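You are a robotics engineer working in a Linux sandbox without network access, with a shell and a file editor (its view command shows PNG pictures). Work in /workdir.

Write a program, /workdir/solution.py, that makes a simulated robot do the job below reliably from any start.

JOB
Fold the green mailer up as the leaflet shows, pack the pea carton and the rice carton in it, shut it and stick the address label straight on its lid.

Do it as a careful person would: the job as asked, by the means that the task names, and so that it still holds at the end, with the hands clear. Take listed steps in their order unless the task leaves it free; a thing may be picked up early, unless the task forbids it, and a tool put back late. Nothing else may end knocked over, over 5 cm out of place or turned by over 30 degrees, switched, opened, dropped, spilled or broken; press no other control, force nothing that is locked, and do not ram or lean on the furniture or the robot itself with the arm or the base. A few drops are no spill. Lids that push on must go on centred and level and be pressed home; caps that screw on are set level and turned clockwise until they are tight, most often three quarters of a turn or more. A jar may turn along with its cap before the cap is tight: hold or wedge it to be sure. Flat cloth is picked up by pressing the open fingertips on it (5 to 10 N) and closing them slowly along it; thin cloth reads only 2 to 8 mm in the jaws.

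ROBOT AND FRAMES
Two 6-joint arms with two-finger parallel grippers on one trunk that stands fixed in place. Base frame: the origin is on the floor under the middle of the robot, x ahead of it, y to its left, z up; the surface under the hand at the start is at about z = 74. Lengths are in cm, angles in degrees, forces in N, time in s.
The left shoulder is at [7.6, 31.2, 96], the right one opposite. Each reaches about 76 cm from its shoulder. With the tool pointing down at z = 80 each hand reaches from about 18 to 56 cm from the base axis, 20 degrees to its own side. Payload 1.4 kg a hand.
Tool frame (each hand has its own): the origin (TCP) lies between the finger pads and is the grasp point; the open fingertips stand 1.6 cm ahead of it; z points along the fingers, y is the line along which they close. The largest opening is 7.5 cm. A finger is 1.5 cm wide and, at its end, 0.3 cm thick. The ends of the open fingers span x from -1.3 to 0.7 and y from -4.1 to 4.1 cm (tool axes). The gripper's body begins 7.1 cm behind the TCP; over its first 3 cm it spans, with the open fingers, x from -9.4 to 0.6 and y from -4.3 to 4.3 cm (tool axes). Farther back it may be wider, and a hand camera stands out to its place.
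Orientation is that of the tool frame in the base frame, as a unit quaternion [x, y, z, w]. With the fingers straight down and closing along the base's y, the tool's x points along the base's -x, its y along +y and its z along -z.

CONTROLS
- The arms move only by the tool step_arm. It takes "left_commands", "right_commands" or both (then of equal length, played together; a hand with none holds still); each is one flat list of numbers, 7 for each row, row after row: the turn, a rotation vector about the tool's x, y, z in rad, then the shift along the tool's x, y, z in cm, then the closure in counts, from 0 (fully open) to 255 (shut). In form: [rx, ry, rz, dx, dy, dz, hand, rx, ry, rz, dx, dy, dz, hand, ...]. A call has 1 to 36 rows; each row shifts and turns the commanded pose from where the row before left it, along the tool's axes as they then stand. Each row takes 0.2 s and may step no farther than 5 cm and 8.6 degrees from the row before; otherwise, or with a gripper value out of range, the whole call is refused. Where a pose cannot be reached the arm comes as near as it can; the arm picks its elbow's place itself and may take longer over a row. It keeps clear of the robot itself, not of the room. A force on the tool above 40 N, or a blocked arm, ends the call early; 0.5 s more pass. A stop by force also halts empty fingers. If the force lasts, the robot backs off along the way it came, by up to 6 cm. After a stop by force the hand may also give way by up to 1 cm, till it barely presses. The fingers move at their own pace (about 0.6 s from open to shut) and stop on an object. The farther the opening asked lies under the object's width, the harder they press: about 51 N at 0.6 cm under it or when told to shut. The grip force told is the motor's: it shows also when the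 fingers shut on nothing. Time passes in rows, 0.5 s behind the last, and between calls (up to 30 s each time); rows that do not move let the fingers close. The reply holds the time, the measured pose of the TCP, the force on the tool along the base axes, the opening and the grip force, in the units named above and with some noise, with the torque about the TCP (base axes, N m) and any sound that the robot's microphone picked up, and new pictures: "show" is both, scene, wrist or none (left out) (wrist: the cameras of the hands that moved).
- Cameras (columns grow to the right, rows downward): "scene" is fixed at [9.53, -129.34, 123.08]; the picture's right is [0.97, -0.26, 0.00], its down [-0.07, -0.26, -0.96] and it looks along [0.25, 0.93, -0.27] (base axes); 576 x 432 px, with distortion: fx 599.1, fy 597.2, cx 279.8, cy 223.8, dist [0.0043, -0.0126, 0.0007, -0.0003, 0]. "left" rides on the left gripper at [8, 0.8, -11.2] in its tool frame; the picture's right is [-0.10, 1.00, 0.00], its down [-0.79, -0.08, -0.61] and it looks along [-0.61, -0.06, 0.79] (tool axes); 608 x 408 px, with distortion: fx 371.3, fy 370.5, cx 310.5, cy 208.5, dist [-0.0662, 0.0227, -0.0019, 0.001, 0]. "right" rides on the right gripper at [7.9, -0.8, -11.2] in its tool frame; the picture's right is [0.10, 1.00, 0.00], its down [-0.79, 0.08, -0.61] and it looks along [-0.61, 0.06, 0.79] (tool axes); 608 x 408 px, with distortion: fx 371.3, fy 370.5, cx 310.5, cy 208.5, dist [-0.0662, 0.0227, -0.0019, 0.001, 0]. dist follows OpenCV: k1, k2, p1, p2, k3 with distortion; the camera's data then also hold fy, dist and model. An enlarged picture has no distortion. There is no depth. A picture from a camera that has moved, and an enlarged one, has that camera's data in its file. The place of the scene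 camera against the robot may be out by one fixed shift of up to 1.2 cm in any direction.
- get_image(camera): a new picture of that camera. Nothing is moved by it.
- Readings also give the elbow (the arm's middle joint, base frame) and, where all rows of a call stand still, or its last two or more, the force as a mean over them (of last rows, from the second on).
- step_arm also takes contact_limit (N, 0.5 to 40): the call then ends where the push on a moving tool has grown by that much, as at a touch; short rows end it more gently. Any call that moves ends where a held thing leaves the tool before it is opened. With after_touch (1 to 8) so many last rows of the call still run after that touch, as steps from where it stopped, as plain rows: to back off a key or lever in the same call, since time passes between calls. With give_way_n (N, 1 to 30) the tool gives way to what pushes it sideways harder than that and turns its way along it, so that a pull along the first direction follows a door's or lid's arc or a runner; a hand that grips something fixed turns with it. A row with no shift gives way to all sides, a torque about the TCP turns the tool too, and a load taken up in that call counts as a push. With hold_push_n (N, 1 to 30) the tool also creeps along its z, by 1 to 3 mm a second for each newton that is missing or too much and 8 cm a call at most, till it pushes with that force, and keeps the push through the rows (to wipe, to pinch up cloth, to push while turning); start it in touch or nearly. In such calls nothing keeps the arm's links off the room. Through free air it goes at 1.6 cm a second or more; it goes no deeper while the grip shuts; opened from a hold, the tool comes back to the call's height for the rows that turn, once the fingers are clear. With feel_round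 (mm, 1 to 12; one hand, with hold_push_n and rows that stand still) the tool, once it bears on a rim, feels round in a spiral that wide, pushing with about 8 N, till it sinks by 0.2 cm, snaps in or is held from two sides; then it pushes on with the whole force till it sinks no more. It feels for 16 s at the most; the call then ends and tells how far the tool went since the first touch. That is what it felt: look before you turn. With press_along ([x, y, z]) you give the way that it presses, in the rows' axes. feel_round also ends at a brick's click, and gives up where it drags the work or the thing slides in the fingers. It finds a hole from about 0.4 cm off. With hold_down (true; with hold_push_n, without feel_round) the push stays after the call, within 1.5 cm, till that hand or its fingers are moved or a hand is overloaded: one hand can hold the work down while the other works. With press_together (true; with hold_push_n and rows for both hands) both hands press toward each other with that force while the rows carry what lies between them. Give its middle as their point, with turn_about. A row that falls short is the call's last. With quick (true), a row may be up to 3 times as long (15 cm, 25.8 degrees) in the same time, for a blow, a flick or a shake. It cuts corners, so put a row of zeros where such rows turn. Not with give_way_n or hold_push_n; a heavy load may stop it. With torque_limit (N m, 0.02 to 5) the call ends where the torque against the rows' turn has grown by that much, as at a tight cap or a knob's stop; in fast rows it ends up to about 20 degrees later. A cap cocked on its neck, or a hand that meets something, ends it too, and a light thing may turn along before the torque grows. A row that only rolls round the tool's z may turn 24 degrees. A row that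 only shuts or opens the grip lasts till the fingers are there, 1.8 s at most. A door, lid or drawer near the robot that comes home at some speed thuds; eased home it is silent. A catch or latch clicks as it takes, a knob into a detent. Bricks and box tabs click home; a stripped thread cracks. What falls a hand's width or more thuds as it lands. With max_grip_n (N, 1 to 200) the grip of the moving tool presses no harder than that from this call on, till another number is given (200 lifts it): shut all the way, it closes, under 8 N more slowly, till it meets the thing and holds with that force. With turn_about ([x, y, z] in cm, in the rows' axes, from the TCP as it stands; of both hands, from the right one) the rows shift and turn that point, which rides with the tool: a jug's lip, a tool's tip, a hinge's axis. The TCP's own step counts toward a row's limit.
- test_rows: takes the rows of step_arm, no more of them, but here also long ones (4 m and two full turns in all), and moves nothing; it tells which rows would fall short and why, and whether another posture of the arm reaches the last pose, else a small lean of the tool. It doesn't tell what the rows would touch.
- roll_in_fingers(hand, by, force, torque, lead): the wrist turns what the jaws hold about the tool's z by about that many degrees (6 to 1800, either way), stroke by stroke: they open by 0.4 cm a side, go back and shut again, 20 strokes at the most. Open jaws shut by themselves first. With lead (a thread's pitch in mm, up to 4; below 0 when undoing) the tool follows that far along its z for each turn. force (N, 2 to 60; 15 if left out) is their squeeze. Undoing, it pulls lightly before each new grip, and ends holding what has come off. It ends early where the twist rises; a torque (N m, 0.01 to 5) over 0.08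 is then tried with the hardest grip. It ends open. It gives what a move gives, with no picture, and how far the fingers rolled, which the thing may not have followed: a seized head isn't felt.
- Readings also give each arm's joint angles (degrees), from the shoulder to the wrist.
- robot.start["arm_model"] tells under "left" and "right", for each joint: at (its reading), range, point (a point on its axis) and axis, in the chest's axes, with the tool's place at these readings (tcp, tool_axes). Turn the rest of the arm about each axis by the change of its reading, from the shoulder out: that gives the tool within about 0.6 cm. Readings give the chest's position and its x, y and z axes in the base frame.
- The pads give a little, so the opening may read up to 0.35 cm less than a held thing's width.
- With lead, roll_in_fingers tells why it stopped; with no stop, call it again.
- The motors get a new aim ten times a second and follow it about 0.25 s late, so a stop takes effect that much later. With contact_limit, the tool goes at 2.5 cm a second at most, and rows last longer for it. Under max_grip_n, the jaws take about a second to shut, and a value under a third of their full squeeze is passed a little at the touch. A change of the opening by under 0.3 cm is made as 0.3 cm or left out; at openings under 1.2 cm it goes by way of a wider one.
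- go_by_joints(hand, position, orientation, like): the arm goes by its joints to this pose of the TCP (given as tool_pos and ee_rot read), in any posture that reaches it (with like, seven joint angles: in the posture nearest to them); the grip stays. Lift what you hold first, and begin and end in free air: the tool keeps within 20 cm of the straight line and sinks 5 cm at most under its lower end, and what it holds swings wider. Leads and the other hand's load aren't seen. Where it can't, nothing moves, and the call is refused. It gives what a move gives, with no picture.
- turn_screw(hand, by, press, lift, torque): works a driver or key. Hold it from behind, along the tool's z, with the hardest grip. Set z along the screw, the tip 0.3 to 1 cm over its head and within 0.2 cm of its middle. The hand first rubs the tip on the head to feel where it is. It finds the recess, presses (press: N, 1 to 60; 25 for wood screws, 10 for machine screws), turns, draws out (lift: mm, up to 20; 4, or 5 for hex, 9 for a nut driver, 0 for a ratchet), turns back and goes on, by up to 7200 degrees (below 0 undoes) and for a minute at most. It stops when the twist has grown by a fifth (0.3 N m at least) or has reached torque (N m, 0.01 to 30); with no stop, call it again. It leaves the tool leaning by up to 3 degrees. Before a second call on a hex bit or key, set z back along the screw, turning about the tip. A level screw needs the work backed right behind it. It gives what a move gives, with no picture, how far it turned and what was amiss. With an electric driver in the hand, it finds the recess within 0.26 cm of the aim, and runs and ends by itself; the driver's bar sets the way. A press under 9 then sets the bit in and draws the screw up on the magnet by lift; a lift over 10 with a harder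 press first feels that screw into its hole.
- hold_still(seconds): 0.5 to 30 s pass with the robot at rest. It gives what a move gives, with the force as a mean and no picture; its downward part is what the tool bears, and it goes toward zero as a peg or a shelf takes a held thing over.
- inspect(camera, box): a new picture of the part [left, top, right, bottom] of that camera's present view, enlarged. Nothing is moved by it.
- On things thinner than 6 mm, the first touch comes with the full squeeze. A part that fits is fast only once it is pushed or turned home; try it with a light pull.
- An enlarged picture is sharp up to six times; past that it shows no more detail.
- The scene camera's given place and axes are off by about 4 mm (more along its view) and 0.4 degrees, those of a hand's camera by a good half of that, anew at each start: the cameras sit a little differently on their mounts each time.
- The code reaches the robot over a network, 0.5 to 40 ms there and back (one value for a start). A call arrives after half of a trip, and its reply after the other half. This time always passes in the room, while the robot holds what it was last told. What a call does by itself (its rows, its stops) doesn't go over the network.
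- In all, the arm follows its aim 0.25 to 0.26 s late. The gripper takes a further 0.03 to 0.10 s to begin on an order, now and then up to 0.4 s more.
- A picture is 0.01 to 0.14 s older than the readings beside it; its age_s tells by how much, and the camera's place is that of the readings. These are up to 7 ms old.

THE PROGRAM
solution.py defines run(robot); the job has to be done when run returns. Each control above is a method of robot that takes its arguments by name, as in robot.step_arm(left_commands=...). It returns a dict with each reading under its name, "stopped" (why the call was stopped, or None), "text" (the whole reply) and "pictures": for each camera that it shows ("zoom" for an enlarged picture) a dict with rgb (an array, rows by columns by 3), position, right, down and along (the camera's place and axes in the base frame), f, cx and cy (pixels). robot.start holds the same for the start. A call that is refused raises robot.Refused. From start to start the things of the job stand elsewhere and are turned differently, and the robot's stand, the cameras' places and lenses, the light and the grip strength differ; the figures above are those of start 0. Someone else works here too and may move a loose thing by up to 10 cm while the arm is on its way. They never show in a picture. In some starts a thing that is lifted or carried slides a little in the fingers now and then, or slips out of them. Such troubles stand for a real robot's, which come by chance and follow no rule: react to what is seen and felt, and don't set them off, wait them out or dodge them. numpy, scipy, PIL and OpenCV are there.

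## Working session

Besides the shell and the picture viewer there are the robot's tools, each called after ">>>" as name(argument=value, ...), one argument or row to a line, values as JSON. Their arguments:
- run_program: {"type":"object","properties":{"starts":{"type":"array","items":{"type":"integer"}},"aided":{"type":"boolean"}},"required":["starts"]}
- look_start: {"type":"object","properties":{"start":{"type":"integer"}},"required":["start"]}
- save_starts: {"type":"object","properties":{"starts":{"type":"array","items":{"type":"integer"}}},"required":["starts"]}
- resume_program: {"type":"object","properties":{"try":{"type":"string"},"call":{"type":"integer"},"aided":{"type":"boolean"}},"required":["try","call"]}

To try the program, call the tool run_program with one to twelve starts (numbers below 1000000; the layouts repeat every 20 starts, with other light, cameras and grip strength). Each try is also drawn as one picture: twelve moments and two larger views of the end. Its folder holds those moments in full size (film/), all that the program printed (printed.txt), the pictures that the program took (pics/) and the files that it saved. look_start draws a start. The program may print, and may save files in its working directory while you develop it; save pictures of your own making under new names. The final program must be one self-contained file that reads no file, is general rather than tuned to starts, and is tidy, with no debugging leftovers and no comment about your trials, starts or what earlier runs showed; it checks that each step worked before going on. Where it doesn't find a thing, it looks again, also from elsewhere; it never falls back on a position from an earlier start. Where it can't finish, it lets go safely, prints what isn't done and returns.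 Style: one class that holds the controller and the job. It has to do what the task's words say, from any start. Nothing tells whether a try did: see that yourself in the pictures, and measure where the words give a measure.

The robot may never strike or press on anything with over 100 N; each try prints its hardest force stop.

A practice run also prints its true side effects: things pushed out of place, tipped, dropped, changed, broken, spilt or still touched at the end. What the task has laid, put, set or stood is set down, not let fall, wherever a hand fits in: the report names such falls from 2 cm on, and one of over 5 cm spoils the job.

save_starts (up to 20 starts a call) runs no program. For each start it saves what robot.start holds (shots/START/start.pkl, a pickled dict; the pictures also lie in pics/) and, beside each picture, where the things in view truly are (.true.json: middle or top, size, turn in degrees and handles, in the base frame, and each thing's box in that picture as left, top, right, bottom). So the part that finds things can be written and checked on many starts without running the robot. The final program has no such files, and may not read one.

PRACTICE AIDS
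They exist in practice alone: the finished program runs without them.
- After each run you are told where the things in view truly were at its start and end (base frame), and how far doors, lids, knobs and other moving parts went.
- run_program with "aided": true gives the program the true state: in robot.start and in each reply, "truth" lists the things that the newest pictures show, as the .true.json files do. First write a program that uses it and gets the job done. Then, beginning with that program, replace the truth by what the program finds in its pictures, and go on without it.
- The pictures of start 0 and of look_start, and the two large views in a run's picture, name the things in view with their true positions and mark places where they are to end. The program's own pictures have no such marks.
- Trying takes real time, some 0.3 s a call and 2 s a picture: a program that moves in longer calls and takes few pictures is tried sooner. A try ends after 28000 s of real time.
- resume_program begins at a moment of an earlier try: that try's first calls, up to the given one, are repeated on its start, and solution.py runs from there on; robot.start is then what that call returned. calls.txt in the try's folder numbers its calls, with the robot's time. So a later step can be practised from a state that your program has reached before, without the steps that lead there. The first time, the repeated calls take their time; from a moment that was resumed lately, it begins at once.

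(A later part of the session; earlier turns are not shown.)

>>> run_program(
  starts=[2,7,0],
  aided=true,
)

```text
start 2: the program ran to its end; ended at 63 s after 31 calls; force stops 0; side effects: none; picture: runs/034_start2/film.png
truly, at the start (base frame, cm): green mailer middle [48.4, -8.8, 74.1], turned -129.0 degrees; pea carton middle [51.5, 21.0, 76.3], turned -82.0 degrees; green mailer inside top [48.7, -9.1, 74.3], turned -129.0 degrees; rice carton middle [62.4, 22.0, 76.3], turned -89.0 degrees; address label middle [46.7, -54.3, 82.4], turned -76.0 degrees; green mailer right front ear middle [33.6, -13.2, 74.1], turned to -0.0 degrees (shut 90.0, open 0.0); green mailer right wall top middle [38.2, -21.2, 74.1], turned to 0.0 degrees (shut 90.0, open 0.0); green mailer right inner wall middle [36.4, -23.5, 74.1], turned to 0.0 degrees (shut 90.0, open 0.0); green mailer right outer wall middle [40.1, -18.9, 74.1], turned to 0.0 degrees (shut 90.0, open 0.0); green mailer front wall middle [41.6, -3.3, 74.1], turned to 0.0 degrees (shut 90.0, open 0.0); green mailer right back ear middle [47.0, -24.2, 74.1], turned to 0.0 degrees (shut 90.0, open 0.0); green mailer back wall middle [55.2, -14.4, 74.1], turned to -0.0 degrees (shut 90.0, open 0.0); green mailer right lid wing middle [55.0, -28.6, 74.1], turned to 0.0 degrees (shut 90.0, open 0.0); green mailer left front ear middle [49.7, 6.5, 74.1], turned to -0.0 degrees (shut 90.0, open 0.0); green mailer left outer wall middle [56.6, 1.2, 74.1], turned to 0.0 degrees (shut 90.0, open 0.0); green mailer lid middle [61.9, -19.9, 74.1], turned to 0.0 degrees (shut 90.0, open 0.0)
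truly, at the end (base frame, cm): green mailer middle [39.1, -12.7, 74.2], turned -130.0 degrees; pea carton middle [52.2, 22.1, 76.3], turned -81.0 degrees; green mailer inside top [39.4, -13.0, 74.3], turned -130.0 degrees; address label middle [46.7, -54.3, 82.4], turned -76.0 degrees; green mailer left outer wall middle [47.5, -2.9, 74.2], turned to -0.0 degrees (shut 90.0, open 0.0); green mailer left wall top middle [49.4, -0.6, 74.2], turned to 0.1 degrees (shut 90.0, open 0.0); green mailer left front ear middle [40.7, 2.6, 74.2], turned to -0.0 degrees (shut 90.0, open 0.0); green mailer left inner wall middle [51.4, 1.6, 74.2], turned to 0.1 degrees (shut 90.0, open 0.0); green mailer left back ear middle [53.9, -8.7, 74.4], turned to 0.5 degrees (shut 90.0, open 0.0); green mailer front wall middle [32.4, -7.0, 74.2], turned to 0.6 degrees (shut 90.0, open 0.0); green mailer right back ear middle [37.4, -28.0, 74.4], turned to 0.3 degrees (shut 90.0, open 0.0); green mailer right inner wall middle [26.8, -27.1, 74.3], turned to 0.1 degrees (shut 90.0, open 0.0); green mailer right wall top middle [28.7, -24.9, 74.2], turned to 0.4 degrees (shut 90.0, open 0.0); green mailer right outer wall middle [30.6, -22.6, 74.2], turned to 0.6 degrees (shut 90.0, open 0.0); green mailer back wall middle [45.8, -18.5, 74.4], turned to 5.7 degrees (shut 90.0, open 0.0); green mailer right lid wing middle [45.2, -32.6, 75.3], turned to 0.3 degrees (shut 90.0, open 0.0)
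truly, parts that move: green mailer right front ear turns from 90 (shut) to 0 (open) degrees: -0 at the start, -0 to -0 on the way, 0 at the end; green mailer right wall top turns from 90 (shut) to 0 (open) degrees: 0 at the start, 0 to 0.5 on the way, 0.4 at the end; green mailer right inner wall turns from 90 (shut) to 0 (open) degrees: 0 at the start, 0 to 0.1 on the way, 0.1 at the end; green mailer right outer wall turns from 90 (shut) to 0 (open) degrees: 0 at the start, 0 to 1.7 on the way, 0.6 at the end; green mailer front wall turns from 90 (shut) to 0 (open) degrees: 0 at the start, 0 to 5.2 on the way, 0.6 at the end; green mailer right back ear turns from 90 (shut) to 0 (open) degrees: 0 at the start, 0 to 0.3 on the way, 0.3 at the end; green mailer back wall turns from 90 (shut) to 0 (open) degrees: -0 at the start, -0 to 24.4 on the way, 5.7 at the end; green mailer right lid wing turns from 90 (shut) to 0 (open) degrees: 0 at the start, 0 to 0.3 on the way, 0.3 at the end
drag err [1.7 1.5 0. ] [-2.3  0.3 -0. ]
drag err [-2.4 -3.   0. ] [ 3.3 -0.7 -0. ]
drag err [5.3 7.4 0. ] [-5.5  1.5 -0. ]
goal 48.7 -12.426204003345575 got [44.6 -8.1 74. ] -40.0
[10] dragged  | 44.6 -8.1 -40.0 
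edge L[-11.2  -3.9   0.2] F[-11  -1   3] w7.07 t[3 1] R[ 8.5 -3.1  0.4] F[ 0 -1 24] w0.00 t[ 9 32]
   !! ['left hand out of reach, approached as far as the arm can: row 5 (row 5: joint 4 at its end (1 is at the shoulder); short by 0.4 cm and 2.0 degrees)']
STOP None
lift 2 0 6 [-0.2 -0.4  6.8] True
[16] up bw=24 fw=5 | 45.3 -8.4 -40.0 25
[18] rest bw=5 | 45.0 -8.0 -41.0 5
under L[ 0.9 -5.9 11.7] F[-1  0 -2] w6.11 t[50 47]
[20] under bw=6 | 45.2 -8.0 -42.0 5
pinch L[ 0.6 -5.7 11.7] F[ 3 -1 -1] w0.00 t[49 47]
[22] pinch bw=6 | 45.2 -8.0 -42.0 5
down L[-0.  -6.1  2. ] F[-1  1  2] w0.00 t[10 45]
[25] down bw=6 | 39.1 -12.7 -41.0 
   !! ['left hand out of reach, approached as far as the arm can: row 3 (row 3: joint 4 at its end (1 is at the shoulder); short by 0.5 cm and 6.0 degrees)']
STOP None
fold L[ 0.1 -6.   0.6] F[ 1 -1 -2] w0.00 t[ 0 45]
[28] fold bw=6 | 39.1 -12.7 -41.0 
   !! ['left hand out of reach, approached as far as the arm can: row 1 (row 1: joint 4 at its end (1 is at the shoulder); short by 0.4 cm and 6.0 degrees)']
STOP None
[31] front bw=6 | 39.1 -12.7 -40.0

start 7: the program ran to its end; ended at 87 s after 44 calls; force stops 1, the hardest at 40 N; side effects: parcel is still touched; picture: runs/034_start7/film.png
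truly, at the start (base frame, cm): green mailer middle [35.3, -3.7, 74.1], turned -147.0 degrees; pea carton middle [40.9, 38.5, 76.3], turned 138.0 degrees; green mailer inside top [35.5, -4.1, 74.3], turned -147.0 degrees; rice carton middle [33.2, 30.7, 76.3], turned 131.0 degrees; address label middle [36.1, -44.1, 82.4], turned -85.0 degrees; green mailer right back ear middle [29.3, -17.9, 74.1], turned to 0.0 degrees (shut 90.0, open 0.0); green mailer right outer wall middle [24.4, -10.8, 74.1], turned to 0.0 degrees (shut 90.0, open 0.0); green mailer back wall middle [40.1, -11.2, 74.1], turned to -0.0 degrees (shut 90.0, open 0.0); green mailer right wall top middle [21.9, -12.4, 74.1], turned to 0.0 degrees (shut 90.0, open 0.0); green mailer right inner wall middle [19.4, -14.0, 74.1], turned to 0.0 degrees (shut 90.0, open 0.0); green mailer right lid wing middle [35.5, -24.6, 74.1], turned to 0.0 degrees (shut 90.0, open 0.0); green mailer right front ear middle [19.9, -3.3, 74.1], turned to -0.0 degrees (shut 90.0, open 0.0); green mailer lid middle [44.8, -18.4, 74.1], turned to 0.0 degrees (shut 90.0, open 0.0); green mailer front wall middle [30.6, 3.6, 74.1], turned to 0.0 degrees (shut 90.0, open 0.0); green mailer left front ear middle [41.3, 10.4, 74.1], turned to -0.0 degrees (shut 90.0, open 0.0); parcel goods board middle [37.0, 34.6, 75.9], turned 135.0 degrees
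truly, at the end (base frame, cm): green mailer middle [33.8, -5.5, 74.1], turned -125.0 degrees; pea carton middle [40.9, 38.5, 76.3], turned 138.0 degrees; green mailer inside top [34.2, -5.7, 74.3], turned -125.0 degrees; rice carton middle [33.2, 30.7, 76.3], turned 131.0 degrees; address label middle [36.1, -44.1, 82.4], turned -85.0 degrees; green mailer left front ear middle [34.1, 9.9, 74.2], turned to 0.0 degrees (shut 90.0, open 0.0); green mailer left outer wall middle [41.4, 5.1, 74.2], turned to 0.2 degrees (shut 90.0, open 0.0); green mailer left wall top middle [43.1, 7.5, 74.2], turned to 0.0 degrees (shut 90.0, open 0.0); green mailer front wall middle [26.7, -0.4, 74.2], turned to 0.0 degrees (shut 90.0, open 0.0); green mailer left inner wall middle [44.8, 9.9, 74.2], turned to -0.0 degrees (shut 90.0, open 0.0); green mailer left back ear middle [48.3, -0.2, 74.2], turned to 0.2 degrees (shut 90.0, open 0.0); green mailer back wall middle [41.0, -10.6, 74.2], turned to 0.0 degrees (shut 90.0, open 0.0); green mailer right inner wall middle [22.9, -20.9, 74.2], turned to 0.0 degrees (shut 90.0, open 0.0); green mailer right back ear middle [33.5, -20.9, 74.2], turned to 0.2 degrees (shut 90.0, open 0.0); green mailer right wall top middle [24.6, -18.5, 74.2], turned to 0.0 degrees (shut 90.0, open 0.0); green mailer right outer wall middle [26.3, -16.1, 74.2], turned to 0.3 degrees (shut 90.0, open 0.0)
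truly, parts that move: green mailer right back ear turns from 90 (shut) to 0 (open) degrees: 0 at the start, 0 to 0.2 on the way, 0.2 at the end; green mailer right outer wall turns from 90 (shut) to 0 (open) degrees: 0 at the start, 0 to 1.6 on the way, 0.3 at the end; green mailer back wall turns from 90 (shut) to 0 (open) degrees: -0 at the start, -0 to 11.3 on the way, 0 at the end; green mailer right wall top turns from 90 (shut) to 0 (open) degrees: 0 at the start, 0 to 0 on the way, 0 at the end; green mailer right inner wall turns from 90 (shut) to 0 (open) degrees: 0 at the start, 0 to 0 on the way, 0 at the end; green mailer right lid wing turns from 90 (shut) to 0 (open) degrees: 0 at the start, 0 to 0.2 on the way, 0.2 at the end; green mailer right front ear turns from 90 (shut) to 0 (open) degrees: -0 at the start, -0 to -0 on the way, -0 at the end; green mailer lid turns from 90 (shut) to 0 (open) degrees: 0 at the start, 0 to 0.1 on the way, 0.1 at the end
drag err [ 0.8  1.1 -0. ] [-3.  -0.7 -0. ]
drag err [-1.5 -1.9 -0. ] [4.1 0.5 0. ]
drag err [ 2.4  4.4 -0. ] [-6.5 -0.8 -0. ]
STOP stopped in row 11 (right hand): the force on the tool passed its limit at 40 N (the readings are from after the stop); the commanded pose is now the measured one
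goal 37.5 -6.757969739010893 got [33.6 -5.6 74. ] -35.0
[10] dragged  | 33.6 -5.6 -35.0 
edge L[-11.4  -4.5   0.4] F[-7  0  6] w7.02 t[ 2 -1] R[ 8.3 -3.6  0.2] F[ 0 -3 25] w0.00 t[ 4 31]
lift 2 0 6 [6.3 0.8 7.1] False
edge L[-11.4  -4.4   0.4] F[-11  -1   6] w7.02 t[ 3 -5] R[ 8.3 -3.7  0.2] F[ 1 -2 26] w0.00 t[ 5 31]
lift 2 -4 6 [5.  1.1 3.9] False
edge L[-11.3  -4.5   0.3] F[-9  0  4] w7.05 t[3 3] R[ 8.3 -3.7  0.2] F[ 1 -3 24] w0.00 t[ 5 31]
lift 3 4 7 [7.  0.9 7.3] False
edge L[-4.8 -2.9  0.8] F[1 1 2] w6.99 t[13  3] R[ 8.3 -3.8  0.3] F[ 0 -3 24] w0.00 t[ 5 31]
lift 0 0 8 [ 1.  -0.4  6.4] True
[30] up  | 33.8 -5.5 -35.0 
[32] rest  | 33.8 -5.5 -35.0 
under L[-3.1 -6.6 11.6] F[-4  1 -1] w6.09 t[36 44]
[34] under  | 33.8 -5.5 -35.0 
pinch L[-3.3 -6.6 11.7] F[ 3 -1 -1] w0.00 t[35 44]
[36] pinch  | 33.8 -5.5 -35.0 
down L[-7.4 -7.4  1.3] F[-5  0  2] w0.00 t[-3 41]
[39] down  | 33.8 -5.5 -35.0 
   !! ['left hand out of reach, approached as far as the arm can: row 7 (row 7: joint 4 at its end (1 is at the shoulder); short by 0.4 cm and 5.0 degrees)']
STOP None
fold L[-5.2 -7.3  1.1] F[-5  0  4] w0.00 t[-31  42]
[41] fold  | 33.8 -5.5 -35.0 
   !! ['left hand out of reach, approached as far as the arm can: row 1 (row 1: joint 4 at its end (1 is at the shoulder); short by 1.0 cm and 6.0 degrees)']
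STOP None
[44] front  | 33.8 -5.5 -35.0

start 0: the program ran to its end; ended at 99 s after 52 calls; force stops 0; side effects: goods board was pushed out of place; parcel is still touched; parcel front is still touched; picture: runs/034_start0/film.png
truly, at the start (base frame, cm): green mailer middle [42.0, -0.3, 74.1], turned -75.0 degrees; pea carton middle [38.1, 30.7, 76.3], turned -78.0 degrees; green mailer inside top [42.4, -0.2, 74.3], turned -75.0 degrees; rice carton middle [49.0, 32.3, 76.3], turned -85.0 degrees; address label middle [36.8, -44.4, 82.4], turned -67.0 degrees; green mailer right front ear middle [36.9, -14.8, 74.1], turned to -0.0 degrees (shut 90.0, open 0.0); green mailer front wall middle [33.5, -2.6, 74.1], turned to 0.0 degrees (shut 90.0, open 0.0); green mailer right outer wall middle [45.4, -12.8, 74.1], turned to 0.0 degrees (shut 90.0, open 0.0); green mailer right wall top middle [46.2, -15.7, 74.1], turned to 0.0 degrees (shut 90.0, open 0.0); green mailer right inner wall middle [46.9, -18.5, 74.1], turned to 0.0 degrees (shut 90.0, open 0.0); green mailer left front ear middle [30.3, 9.7, 74.1], turned to -0.0 degrees (shut 90.0, open 0.0); green mailer right back ear middle [53.7, -10.3, 74.1], turned to 0.0 degrees (shut 90.0, open 0.0); green mailer back wall middle [50.5, 2.0, 74.1], turned to -0.0 degrees (shut 90.0, open 0.0); green mailer left outer wall middle [38.6, 12.3, 74.1], turned to 0.0 degrees (shut 90.0, open 0.0); parcel goods board middle [43.6, 31.5, 75.9], turned -81.0 degrees; green mailer left wall top middle [37.8, 15.2, 74.1], turned to 0.0 degrees (shut 90.0, open 0.0)
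truly, at the end (base frame, cm): green mailer middle [45.7, 7.1, 74.2], turned -56.0 degrees; pea carton middle [36.7, 37.1, 76.3], turned -80.0 degrees; green mailer inside top [46.1, 7.3, 74.3], turned -56.0 degrees; rice carton middle [47.6, 38.3, 76.3], turned -87.0 degrees; address label middle [36.8, -44.4, 82.4], turned -67.0 degrees; green mailer front wall middle [38.5, 2.2, 74.2], turned to 0.1 degrees (shut 90.0, open 0.0); green mailer right front ear middle [45.6, -8.3, 74.2], turned to 0.9 degrees (shut 90.0, open 0.0); green mailer right outer wall middle [53.0, -3.7, 74.2], turned to 0.0 degrees (shut 90.0, open 0.0); green mailer right wall top middle [54.7, -6.1, 74.2], turned to 0.5 degrees (shut 90.0, open 0.0); green mailer back wall middle [53.0, 12.0, 74.2], turned to -0.0 degrees (shut 90.0, open 0.0); parcel goods board middle [42.1, 37.9, 75.9], turned -83.0 degrees; green mailer right inner wall middle [56.3, -8.6, 74.2], turned to 0.4 degrees (shut 90.0, open 0.0); green mailer left front ear middle [31.4, 12.8, 74.2], turned to 0.7 degrees (shut 90.0, open 0.0); green mailer right back ear middle [60.0, 1.4, 74.2], turned to 0.3 degrees (shut 90.0, open 0.0); green mailer left inner wall middle [35.2, 22.8, 74.2], turned to 0.1 degrees (shut 90.0, open 0.0); green mailer left outer wall middle [38.5, 17.9, 74.2], turned to 0.1 degrees (shut 90.0, open 0.0)
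truly, parts that move: green mailer right front ear turns from 90 (shut) to 0 (open) degrees: -0 at the start, -0.7 to 0.9 on the way, 0.9 at the end; green mailer front wall turns from 90 (shut) to 0 (open) degrees: 0 at the start, -0.4 to 0.7 on the way, 0.1 at the end; green mailer right outer wall turns from 90 (shut) to 0 (open) degrees: 0 at the start, -0.1 to 0.1 on the way, 0 at the end; green mailer right wall top turns from 90 (shut) to 0 (open) degrees: 0 at the start, 0 to 0.5 on the way, 0.5 at the end; green mailer right inner wall turns from 90 (shut) to 0 (open) degrees: 0 at the start, 0 to 0.4 on the way, 0.4 at the end; green mailer left front ear turns from 90 (shut) to 0 (open) degrees: -0 at the start, -0 to 0.7 on the way, 0.7 at the end; green mailer right back ear turns from 90 (shut) to 0 (open) degrees: 0 at the start, 0 to 0.3 on the way, 0.3 at the end; green mailer back wall turns from 90 (shut) to 0 (open) degrees: -0 at the start, -0 to 0.1 on the way, -0 at the end
drag err [-0.   2.2  0. ] [1.6 1.2 0. ]
drag err [ 0.3 -2.9  0. ] [-5.1 -4.1 -0. ]
drag err [-0.1  4.9  0. ] [10.4  7.6  0. ]
   !! ["right hand out of reach, approached as far as the arm can: row 13 (row 13: the arm can't take that pose from this posture; short by 0.3 cm and 0.0 degrees)"]
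STOP None
goal 39.2 -3.2336016478093192 got [45.7  7.8 74. ] 35.0
[10] dragged  | 45.7 7.8 35.0 
edge R[-10.8  -3.8   0.1] F[-11   1  13] w7.06 t[7 2] L[ 7.6 -6.7 -0.8] F[-4 -5 34] w0.00 t[ 9 27]
lift 2 0 6 [5.  0.5 2.9] False
edge R[-10.7  -4.    0.1] F[-9  1 12] w7.06 t[ 6 -2] L[ 7.2 -7.3 -0.8] F[-3 -4 33] w0.00 t[ 9 27]
lift 2 -4 6 [4.9 0.8 3. ] False
edge R[-11.1  -4.    0. ] F[-14   0  16] w7.06 t[8 5] L[ 7.3 -7.4 -0.8] F[-3 -4 34] w0.00 t[ 8 27]
lift 3 4 7 [5.6 0.8 2.7] False
edge R[-10.8  -4.1   0.1] F[-9  0 14] w7.06 t[5 1] L[ 7.3 -7.4 -0.8] F[-3 -5 33] w0.00 t[ 8 27]
lift 0 0 8 [6.4 1.2 2.9] False
edge R[-10.8  -3.9  -0. ] F[-9  1 14] w7.06 t[ 9 -1] L[ 7.3 -7.4 -0.8] F[-3 -5 32] w0.00 t[ 8 28]
lift 5 -2 5 [4.2 0.4 3. ] False
edge R[-10.7  -4.    0.3] F[-9  2 13] w7.06 t[ 5 -6] L[ 7.2 -7.4 -0.8] F[-3 -5 33] w0.00 t[ 8 28]
lift 0 -7 7 [5.9 1.  3.2] False
[37] up  | 46.4 7.3 35.0 
[39] rest  | 46.4 7.3 35.0 
under R[-2.6 -5.7  9.7] F[ 0  0 -2] w6.10 t[43 48]
[41] under  | 46.4 7.3 35.0 
pinch R[-3.  -5.8  9.4] F[ 1 -1 -1] w0.00 t[42 48]
[43] pinch  | 46.4 7.3 35.0 
down R[-4.3 -6.2  0.5] F[-9  3  2] w0.00 t[ 3 45]
[46] down  | 46.8 7.0 35.0 
   !! ['right hand out of reach, approached as far as the arm can: row 4 (row 4: joint 4 at its end (1 is at the shoulder); short by 0.4 cm and 3.0 degrees)']
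STOP None
fold R[-3.5 -6.3 -0.6] F[ 5 -2  0] w0.00 t[-14  45]
[49] fold  | 46.8 7.4 35.0 
   !! ['right hand out of reach, approached as far as the arm can: row 1 (row 1: joint 4 at its end (1 is at the shoulder); short by 0.2 cm and 6.0 degrees)']
STOP None
[52] front  | 45.7 7.1 34.0
```

View /workdir/runs/034_start2/film.png

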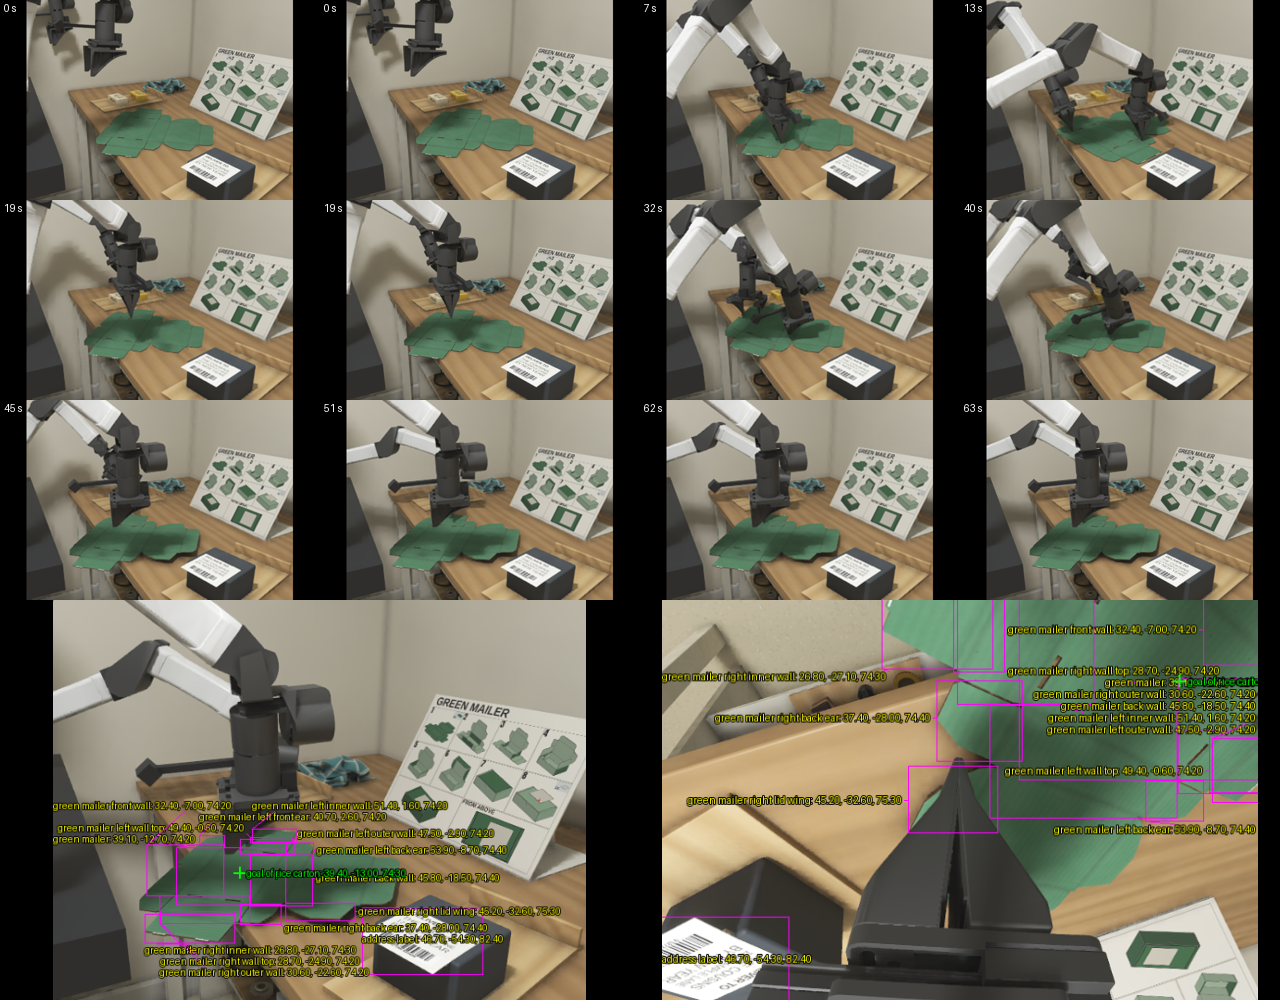

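```bash
cd /workdir; grep -l -i "drag" runs/0[0-2]*/solution.py runs/03[0-2]*/solution.py | head; python3 -c "
import pickle,numpy as np
np.set_printoptions(precision=1,suppress=True)
for r in ('034_start2','034_start0'):
  L=pickle.load(open(f'runs/{r}/log.pkl','rb'))
  for h,hi,q,f in L[:14]: print(h,hi[-1][1],f,np.degrees(q-hi[-1][0]))
"
```

```text
runs/009_start9/solution.py
runs/010_start3/solution.py
runs/021_start9/solution.py
left [0. 0. 0.] [-0.1, 0.5, 1.3] [ 0.1 -0.8  0.9 -0.1 -0.2  0. ]
right [0. 0. 0.] [0.9, -1.0, 0.8] [-0.1 -0.3 -0.1  0.3  0.1 -0.2]
left [  0.   0. -10.] [-0.6, 0.6, 12.4] [ 0.1 -0.1  1.1  0.2 -0.2  0. ]
right [  0.   0. -10.] [-0.4, -0.8, 14.2] [ 0.  -0.3 -0.3  0.7 -0.2  0.2]
left [ -5.7  -4.9 -10. ] [4.2, 1.5, 5.6] [ 1.6 -0.1  1.1 -1.  -2.8  0.2]
right [  7.5  -0.8 -10. ] [-7.8, 0.0, 8.2] [-0.2  0.1 -0.8 -3.7  1.5 -0.5]
left [  5.6   5.  -10. ] [-6.8, 1.0, 7.8] [-1.4  0.4  0.7 -1.   3.1 -0.5]
right [ -7.4   0.9 -10. ] [7.5, -0.4, 6.5] [ 0.4 -0.7  0.6  2.9 -1.5  0.7]
left [ -4.6  -5.9 -10. ] [1.9, 2.8, 5.5] [ 2.3  0.5  0.1 -3.1 -4.5  0.6]
right [  7.3  -1.6 -10. ] [-8.7, 1.4, 10.7] [-0.2  0.3 -1.4 -0.3  1.1 -0.1]
left [  4.3   6.1 -10. ] [-12.6, -6.8, 11.9] [ 0.4  0.4  0.6  1.7 -3.6  0.9]
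right [ -7.2   2.  -10. ] [7.3, -1.7, 12.5] [ 0.4 -0.5  0.2  2.  -1.8  0.3]
left [0. 0. 0.] [-0.1, 0.1, -1.2] [ 0.1  0.   0.3 -0.1  0.1  0.2]
right [0. 0. 0.] [-0.5, 0.4, -2.9] [ 0.2  0.   0.3 -0.2  0.3  0.3]
left [0. 0. 0.] [0.5, -0.2, 1.8] [ 0.2 -0.4  0.1  0.2 -0.3 -0.1]
right [0. 0. 0.] [0.0, -0.9, 2.3] [-0.5  0.1  0.2 -0.3 -0.3 -0.6]
left [  0.   0. -10.] [0.7, 0.1, 12.5] [ 0.3  0.3  0.2 -0.  -0.5  0.3]
right [  0.   0. -10.] [0.7, -0.4, 12.0] [-0.1  0.1  0.7 -0.2 -0.2 -0.1]
left [  0.7  -7.5 -10. ] [-3.2, 5.4, 8.3] [ 1.5  0.2  0.2 -3.1 -2.3 -0.1]
right [ -6.9  -2.9 -10. ] [6.2, 1.2, 10.1] [-0.3  0.2  0.9  2.8  0.6  0.6]
left [ -0.2   7.5 -10. ] [1.1, -7.1, 10.4] [-0.3  0.2  0.7  0.5  2.5  0.2]
right [  6.    4.5 -10. ] [-0.6, -0.6, -0.2] [ 0.4  0.3 -1.1 -9.2 -2.1 -1.5]
left [  0.7  -7.5 -10. ] [-4.8, 9.6, 9.1] [ 0.9  0.2 -0.  -0.9 -0.7 -0.2]
right [ -5.8  -4.7 -10. ] [3.6, 4.6, 11.1] [-0.4  0.4  1.4  5.4  0.4  0.9]
left [ -0.2   7.5 -10. ] [3.0, -4.0, 6.1] [ 4.   1.9 -2.2  0.7  2.6  4.3]
right [  6.1   4.4 -10. ] [-1.8, -1.4, 6.8] [-0.6 -4.4 13.1  6.1  0.6  0.5]
left [0. 0. 0.] [-0.8, 0.0, -0.9] [-0.2  2.9 -0.2  4.1  1.4  0.9]
right [0. 0. 0.] [7.7, 4.0, 0.2] [ -0.4 -45.2  73.  -61.4  -3.1  -1.6]
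```

```bash
cd /workdir; sed -n '/^def run/,$p' runs/021_start9/solution.py; cat runs/021_start9/printed.txt | cut -c1-220
```

```text
def run(robot):
    c=C(robot)
    R=H(10,10,0)
    both=lambda *w:c.go(w,w)
    both(P((0,-14,15),R),P((0,-14,2),R))
    both(P((0,-14,-1.2),R,n=8)); c.say('press',*HANDS); c.snap('press')
    o=c.o.copy()
    c.o=o+[5,0,0]; both(P((0,-14,-1.2),R,n=10)); c.say('drag',*HANDS); c.snap('drag+5x')
    c.o=o+[5,6,0]; both(P((0,-14,-1.2),R,n=10)); c.say('drag',*HANDS); c.snap('drag+6y')
    for a in (5,10,15,20): c.M=rz(c.phi+a); both(P((0,-14,-1.2),R,n=3))
    c.say('rot',*HANDS); c.snap('rot20')
    c.M=rz(c.phi); c.o=o+[0,2,0]; both(P((0,-14,-1.2),R,n=20)); c.say('back',*HANDS); c.snap('back')
    both(P((0,-14,6),R,n=5)); c.snap('up'); c.frame()
    c.go(left=[P((0,-24,15),R)],right=[P((-4.8,-4,10),H(8,0,90),7.5,-1),P((-4.8,-4,2.5),H(8,0,90),7.5,-1)])
    c.go(right=[P((-4.8,-4,-2.5),H(6,0,90),7.5,-1,n=10)]); c.say('land','right'); c.snap('land','right')
    c.go(right=[P((-4.8,-4,-3),H(0,0,90),7.5,-1,n=3)]); c.say('land','right')
    c.go(right=[P((-8,-4,-3),H(0,0,90),3,0,n=8)],max_grip_n=12); c.say('squeeze','right'); c.snap('squeeze','right')
    for b in (10,20,30):
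        c.go(right=[P((-4.8,-4,-3),H(-b,0,90),3,-c.r['right_width']/3,n=5)]); c.say(b,'right'); c.snap(str(b),'right')
press L[  0.2 -13.9   0.1] F[-1 -2  7] w0.00 R[  0.2 -14.    0.2] F[-4 -1 11] w0.00
[4] press  | 36.7 -9.1 2.0 
drag L[ -2.7 -14.1   0.1] F[-7 -3  8] w0.00 R[ -3.6 -13.9   0.1] F[-8 -1 12] w0.00
[6] drag+5x  | 38.0 -9.1 1.0 
drag L[  0.1 -11.3   0. ] F[3 5 3] w0.00 R[ -1.4 -16.6   0.2] F[-6 -6 10] w0.00
[8] drag+6y  | 40.1 -6.6 0.0 
rot L[  2.4 -12.2  -0. ] F[6 3 2] w0.00 R[ -3.8 -14.4   0.3] F[-11  -1   8] w0.00
[13] rot20  | 40.4 -6.4 4.0 
back L[  1.8 -14.1   0.1] F[-1 -4  6] w0.00 R[  3.6 -13.    0.2] F[6 1 2] w0.00
[15] back  | 38.9 -7.6 0.0 
[17] up  | 38.4 -7.7 0.0 
land R[-4.9 -3.9  0.9] F[-4  0 30] w7.45
[20] land  | 38.4 -7.7 0.0 
land R[-4.9 -3.9  0.2] F[-7  0 24] w7.42
squeeze R[-8.2 -3.9  0.2] F[-7  0 24] w6.08
[23] squeeze  | 38.3 -7.7 0.0 
10 R[-5.2 -3.9  0.3] F[-5  1 19] w6.05
[25] 10 fw=13 | 38.3 -7.7 0.0 
20 R[-4.5 -3.9  0.1] F[ 1  2 16] w3.96
[27] 20  | 38.2 -7.7 0.0 
30 R[-5.1 -3.8  0.4] F[-1  1 12] w2.95
[29] 30  | 38.1 -7.6 0.0 
```

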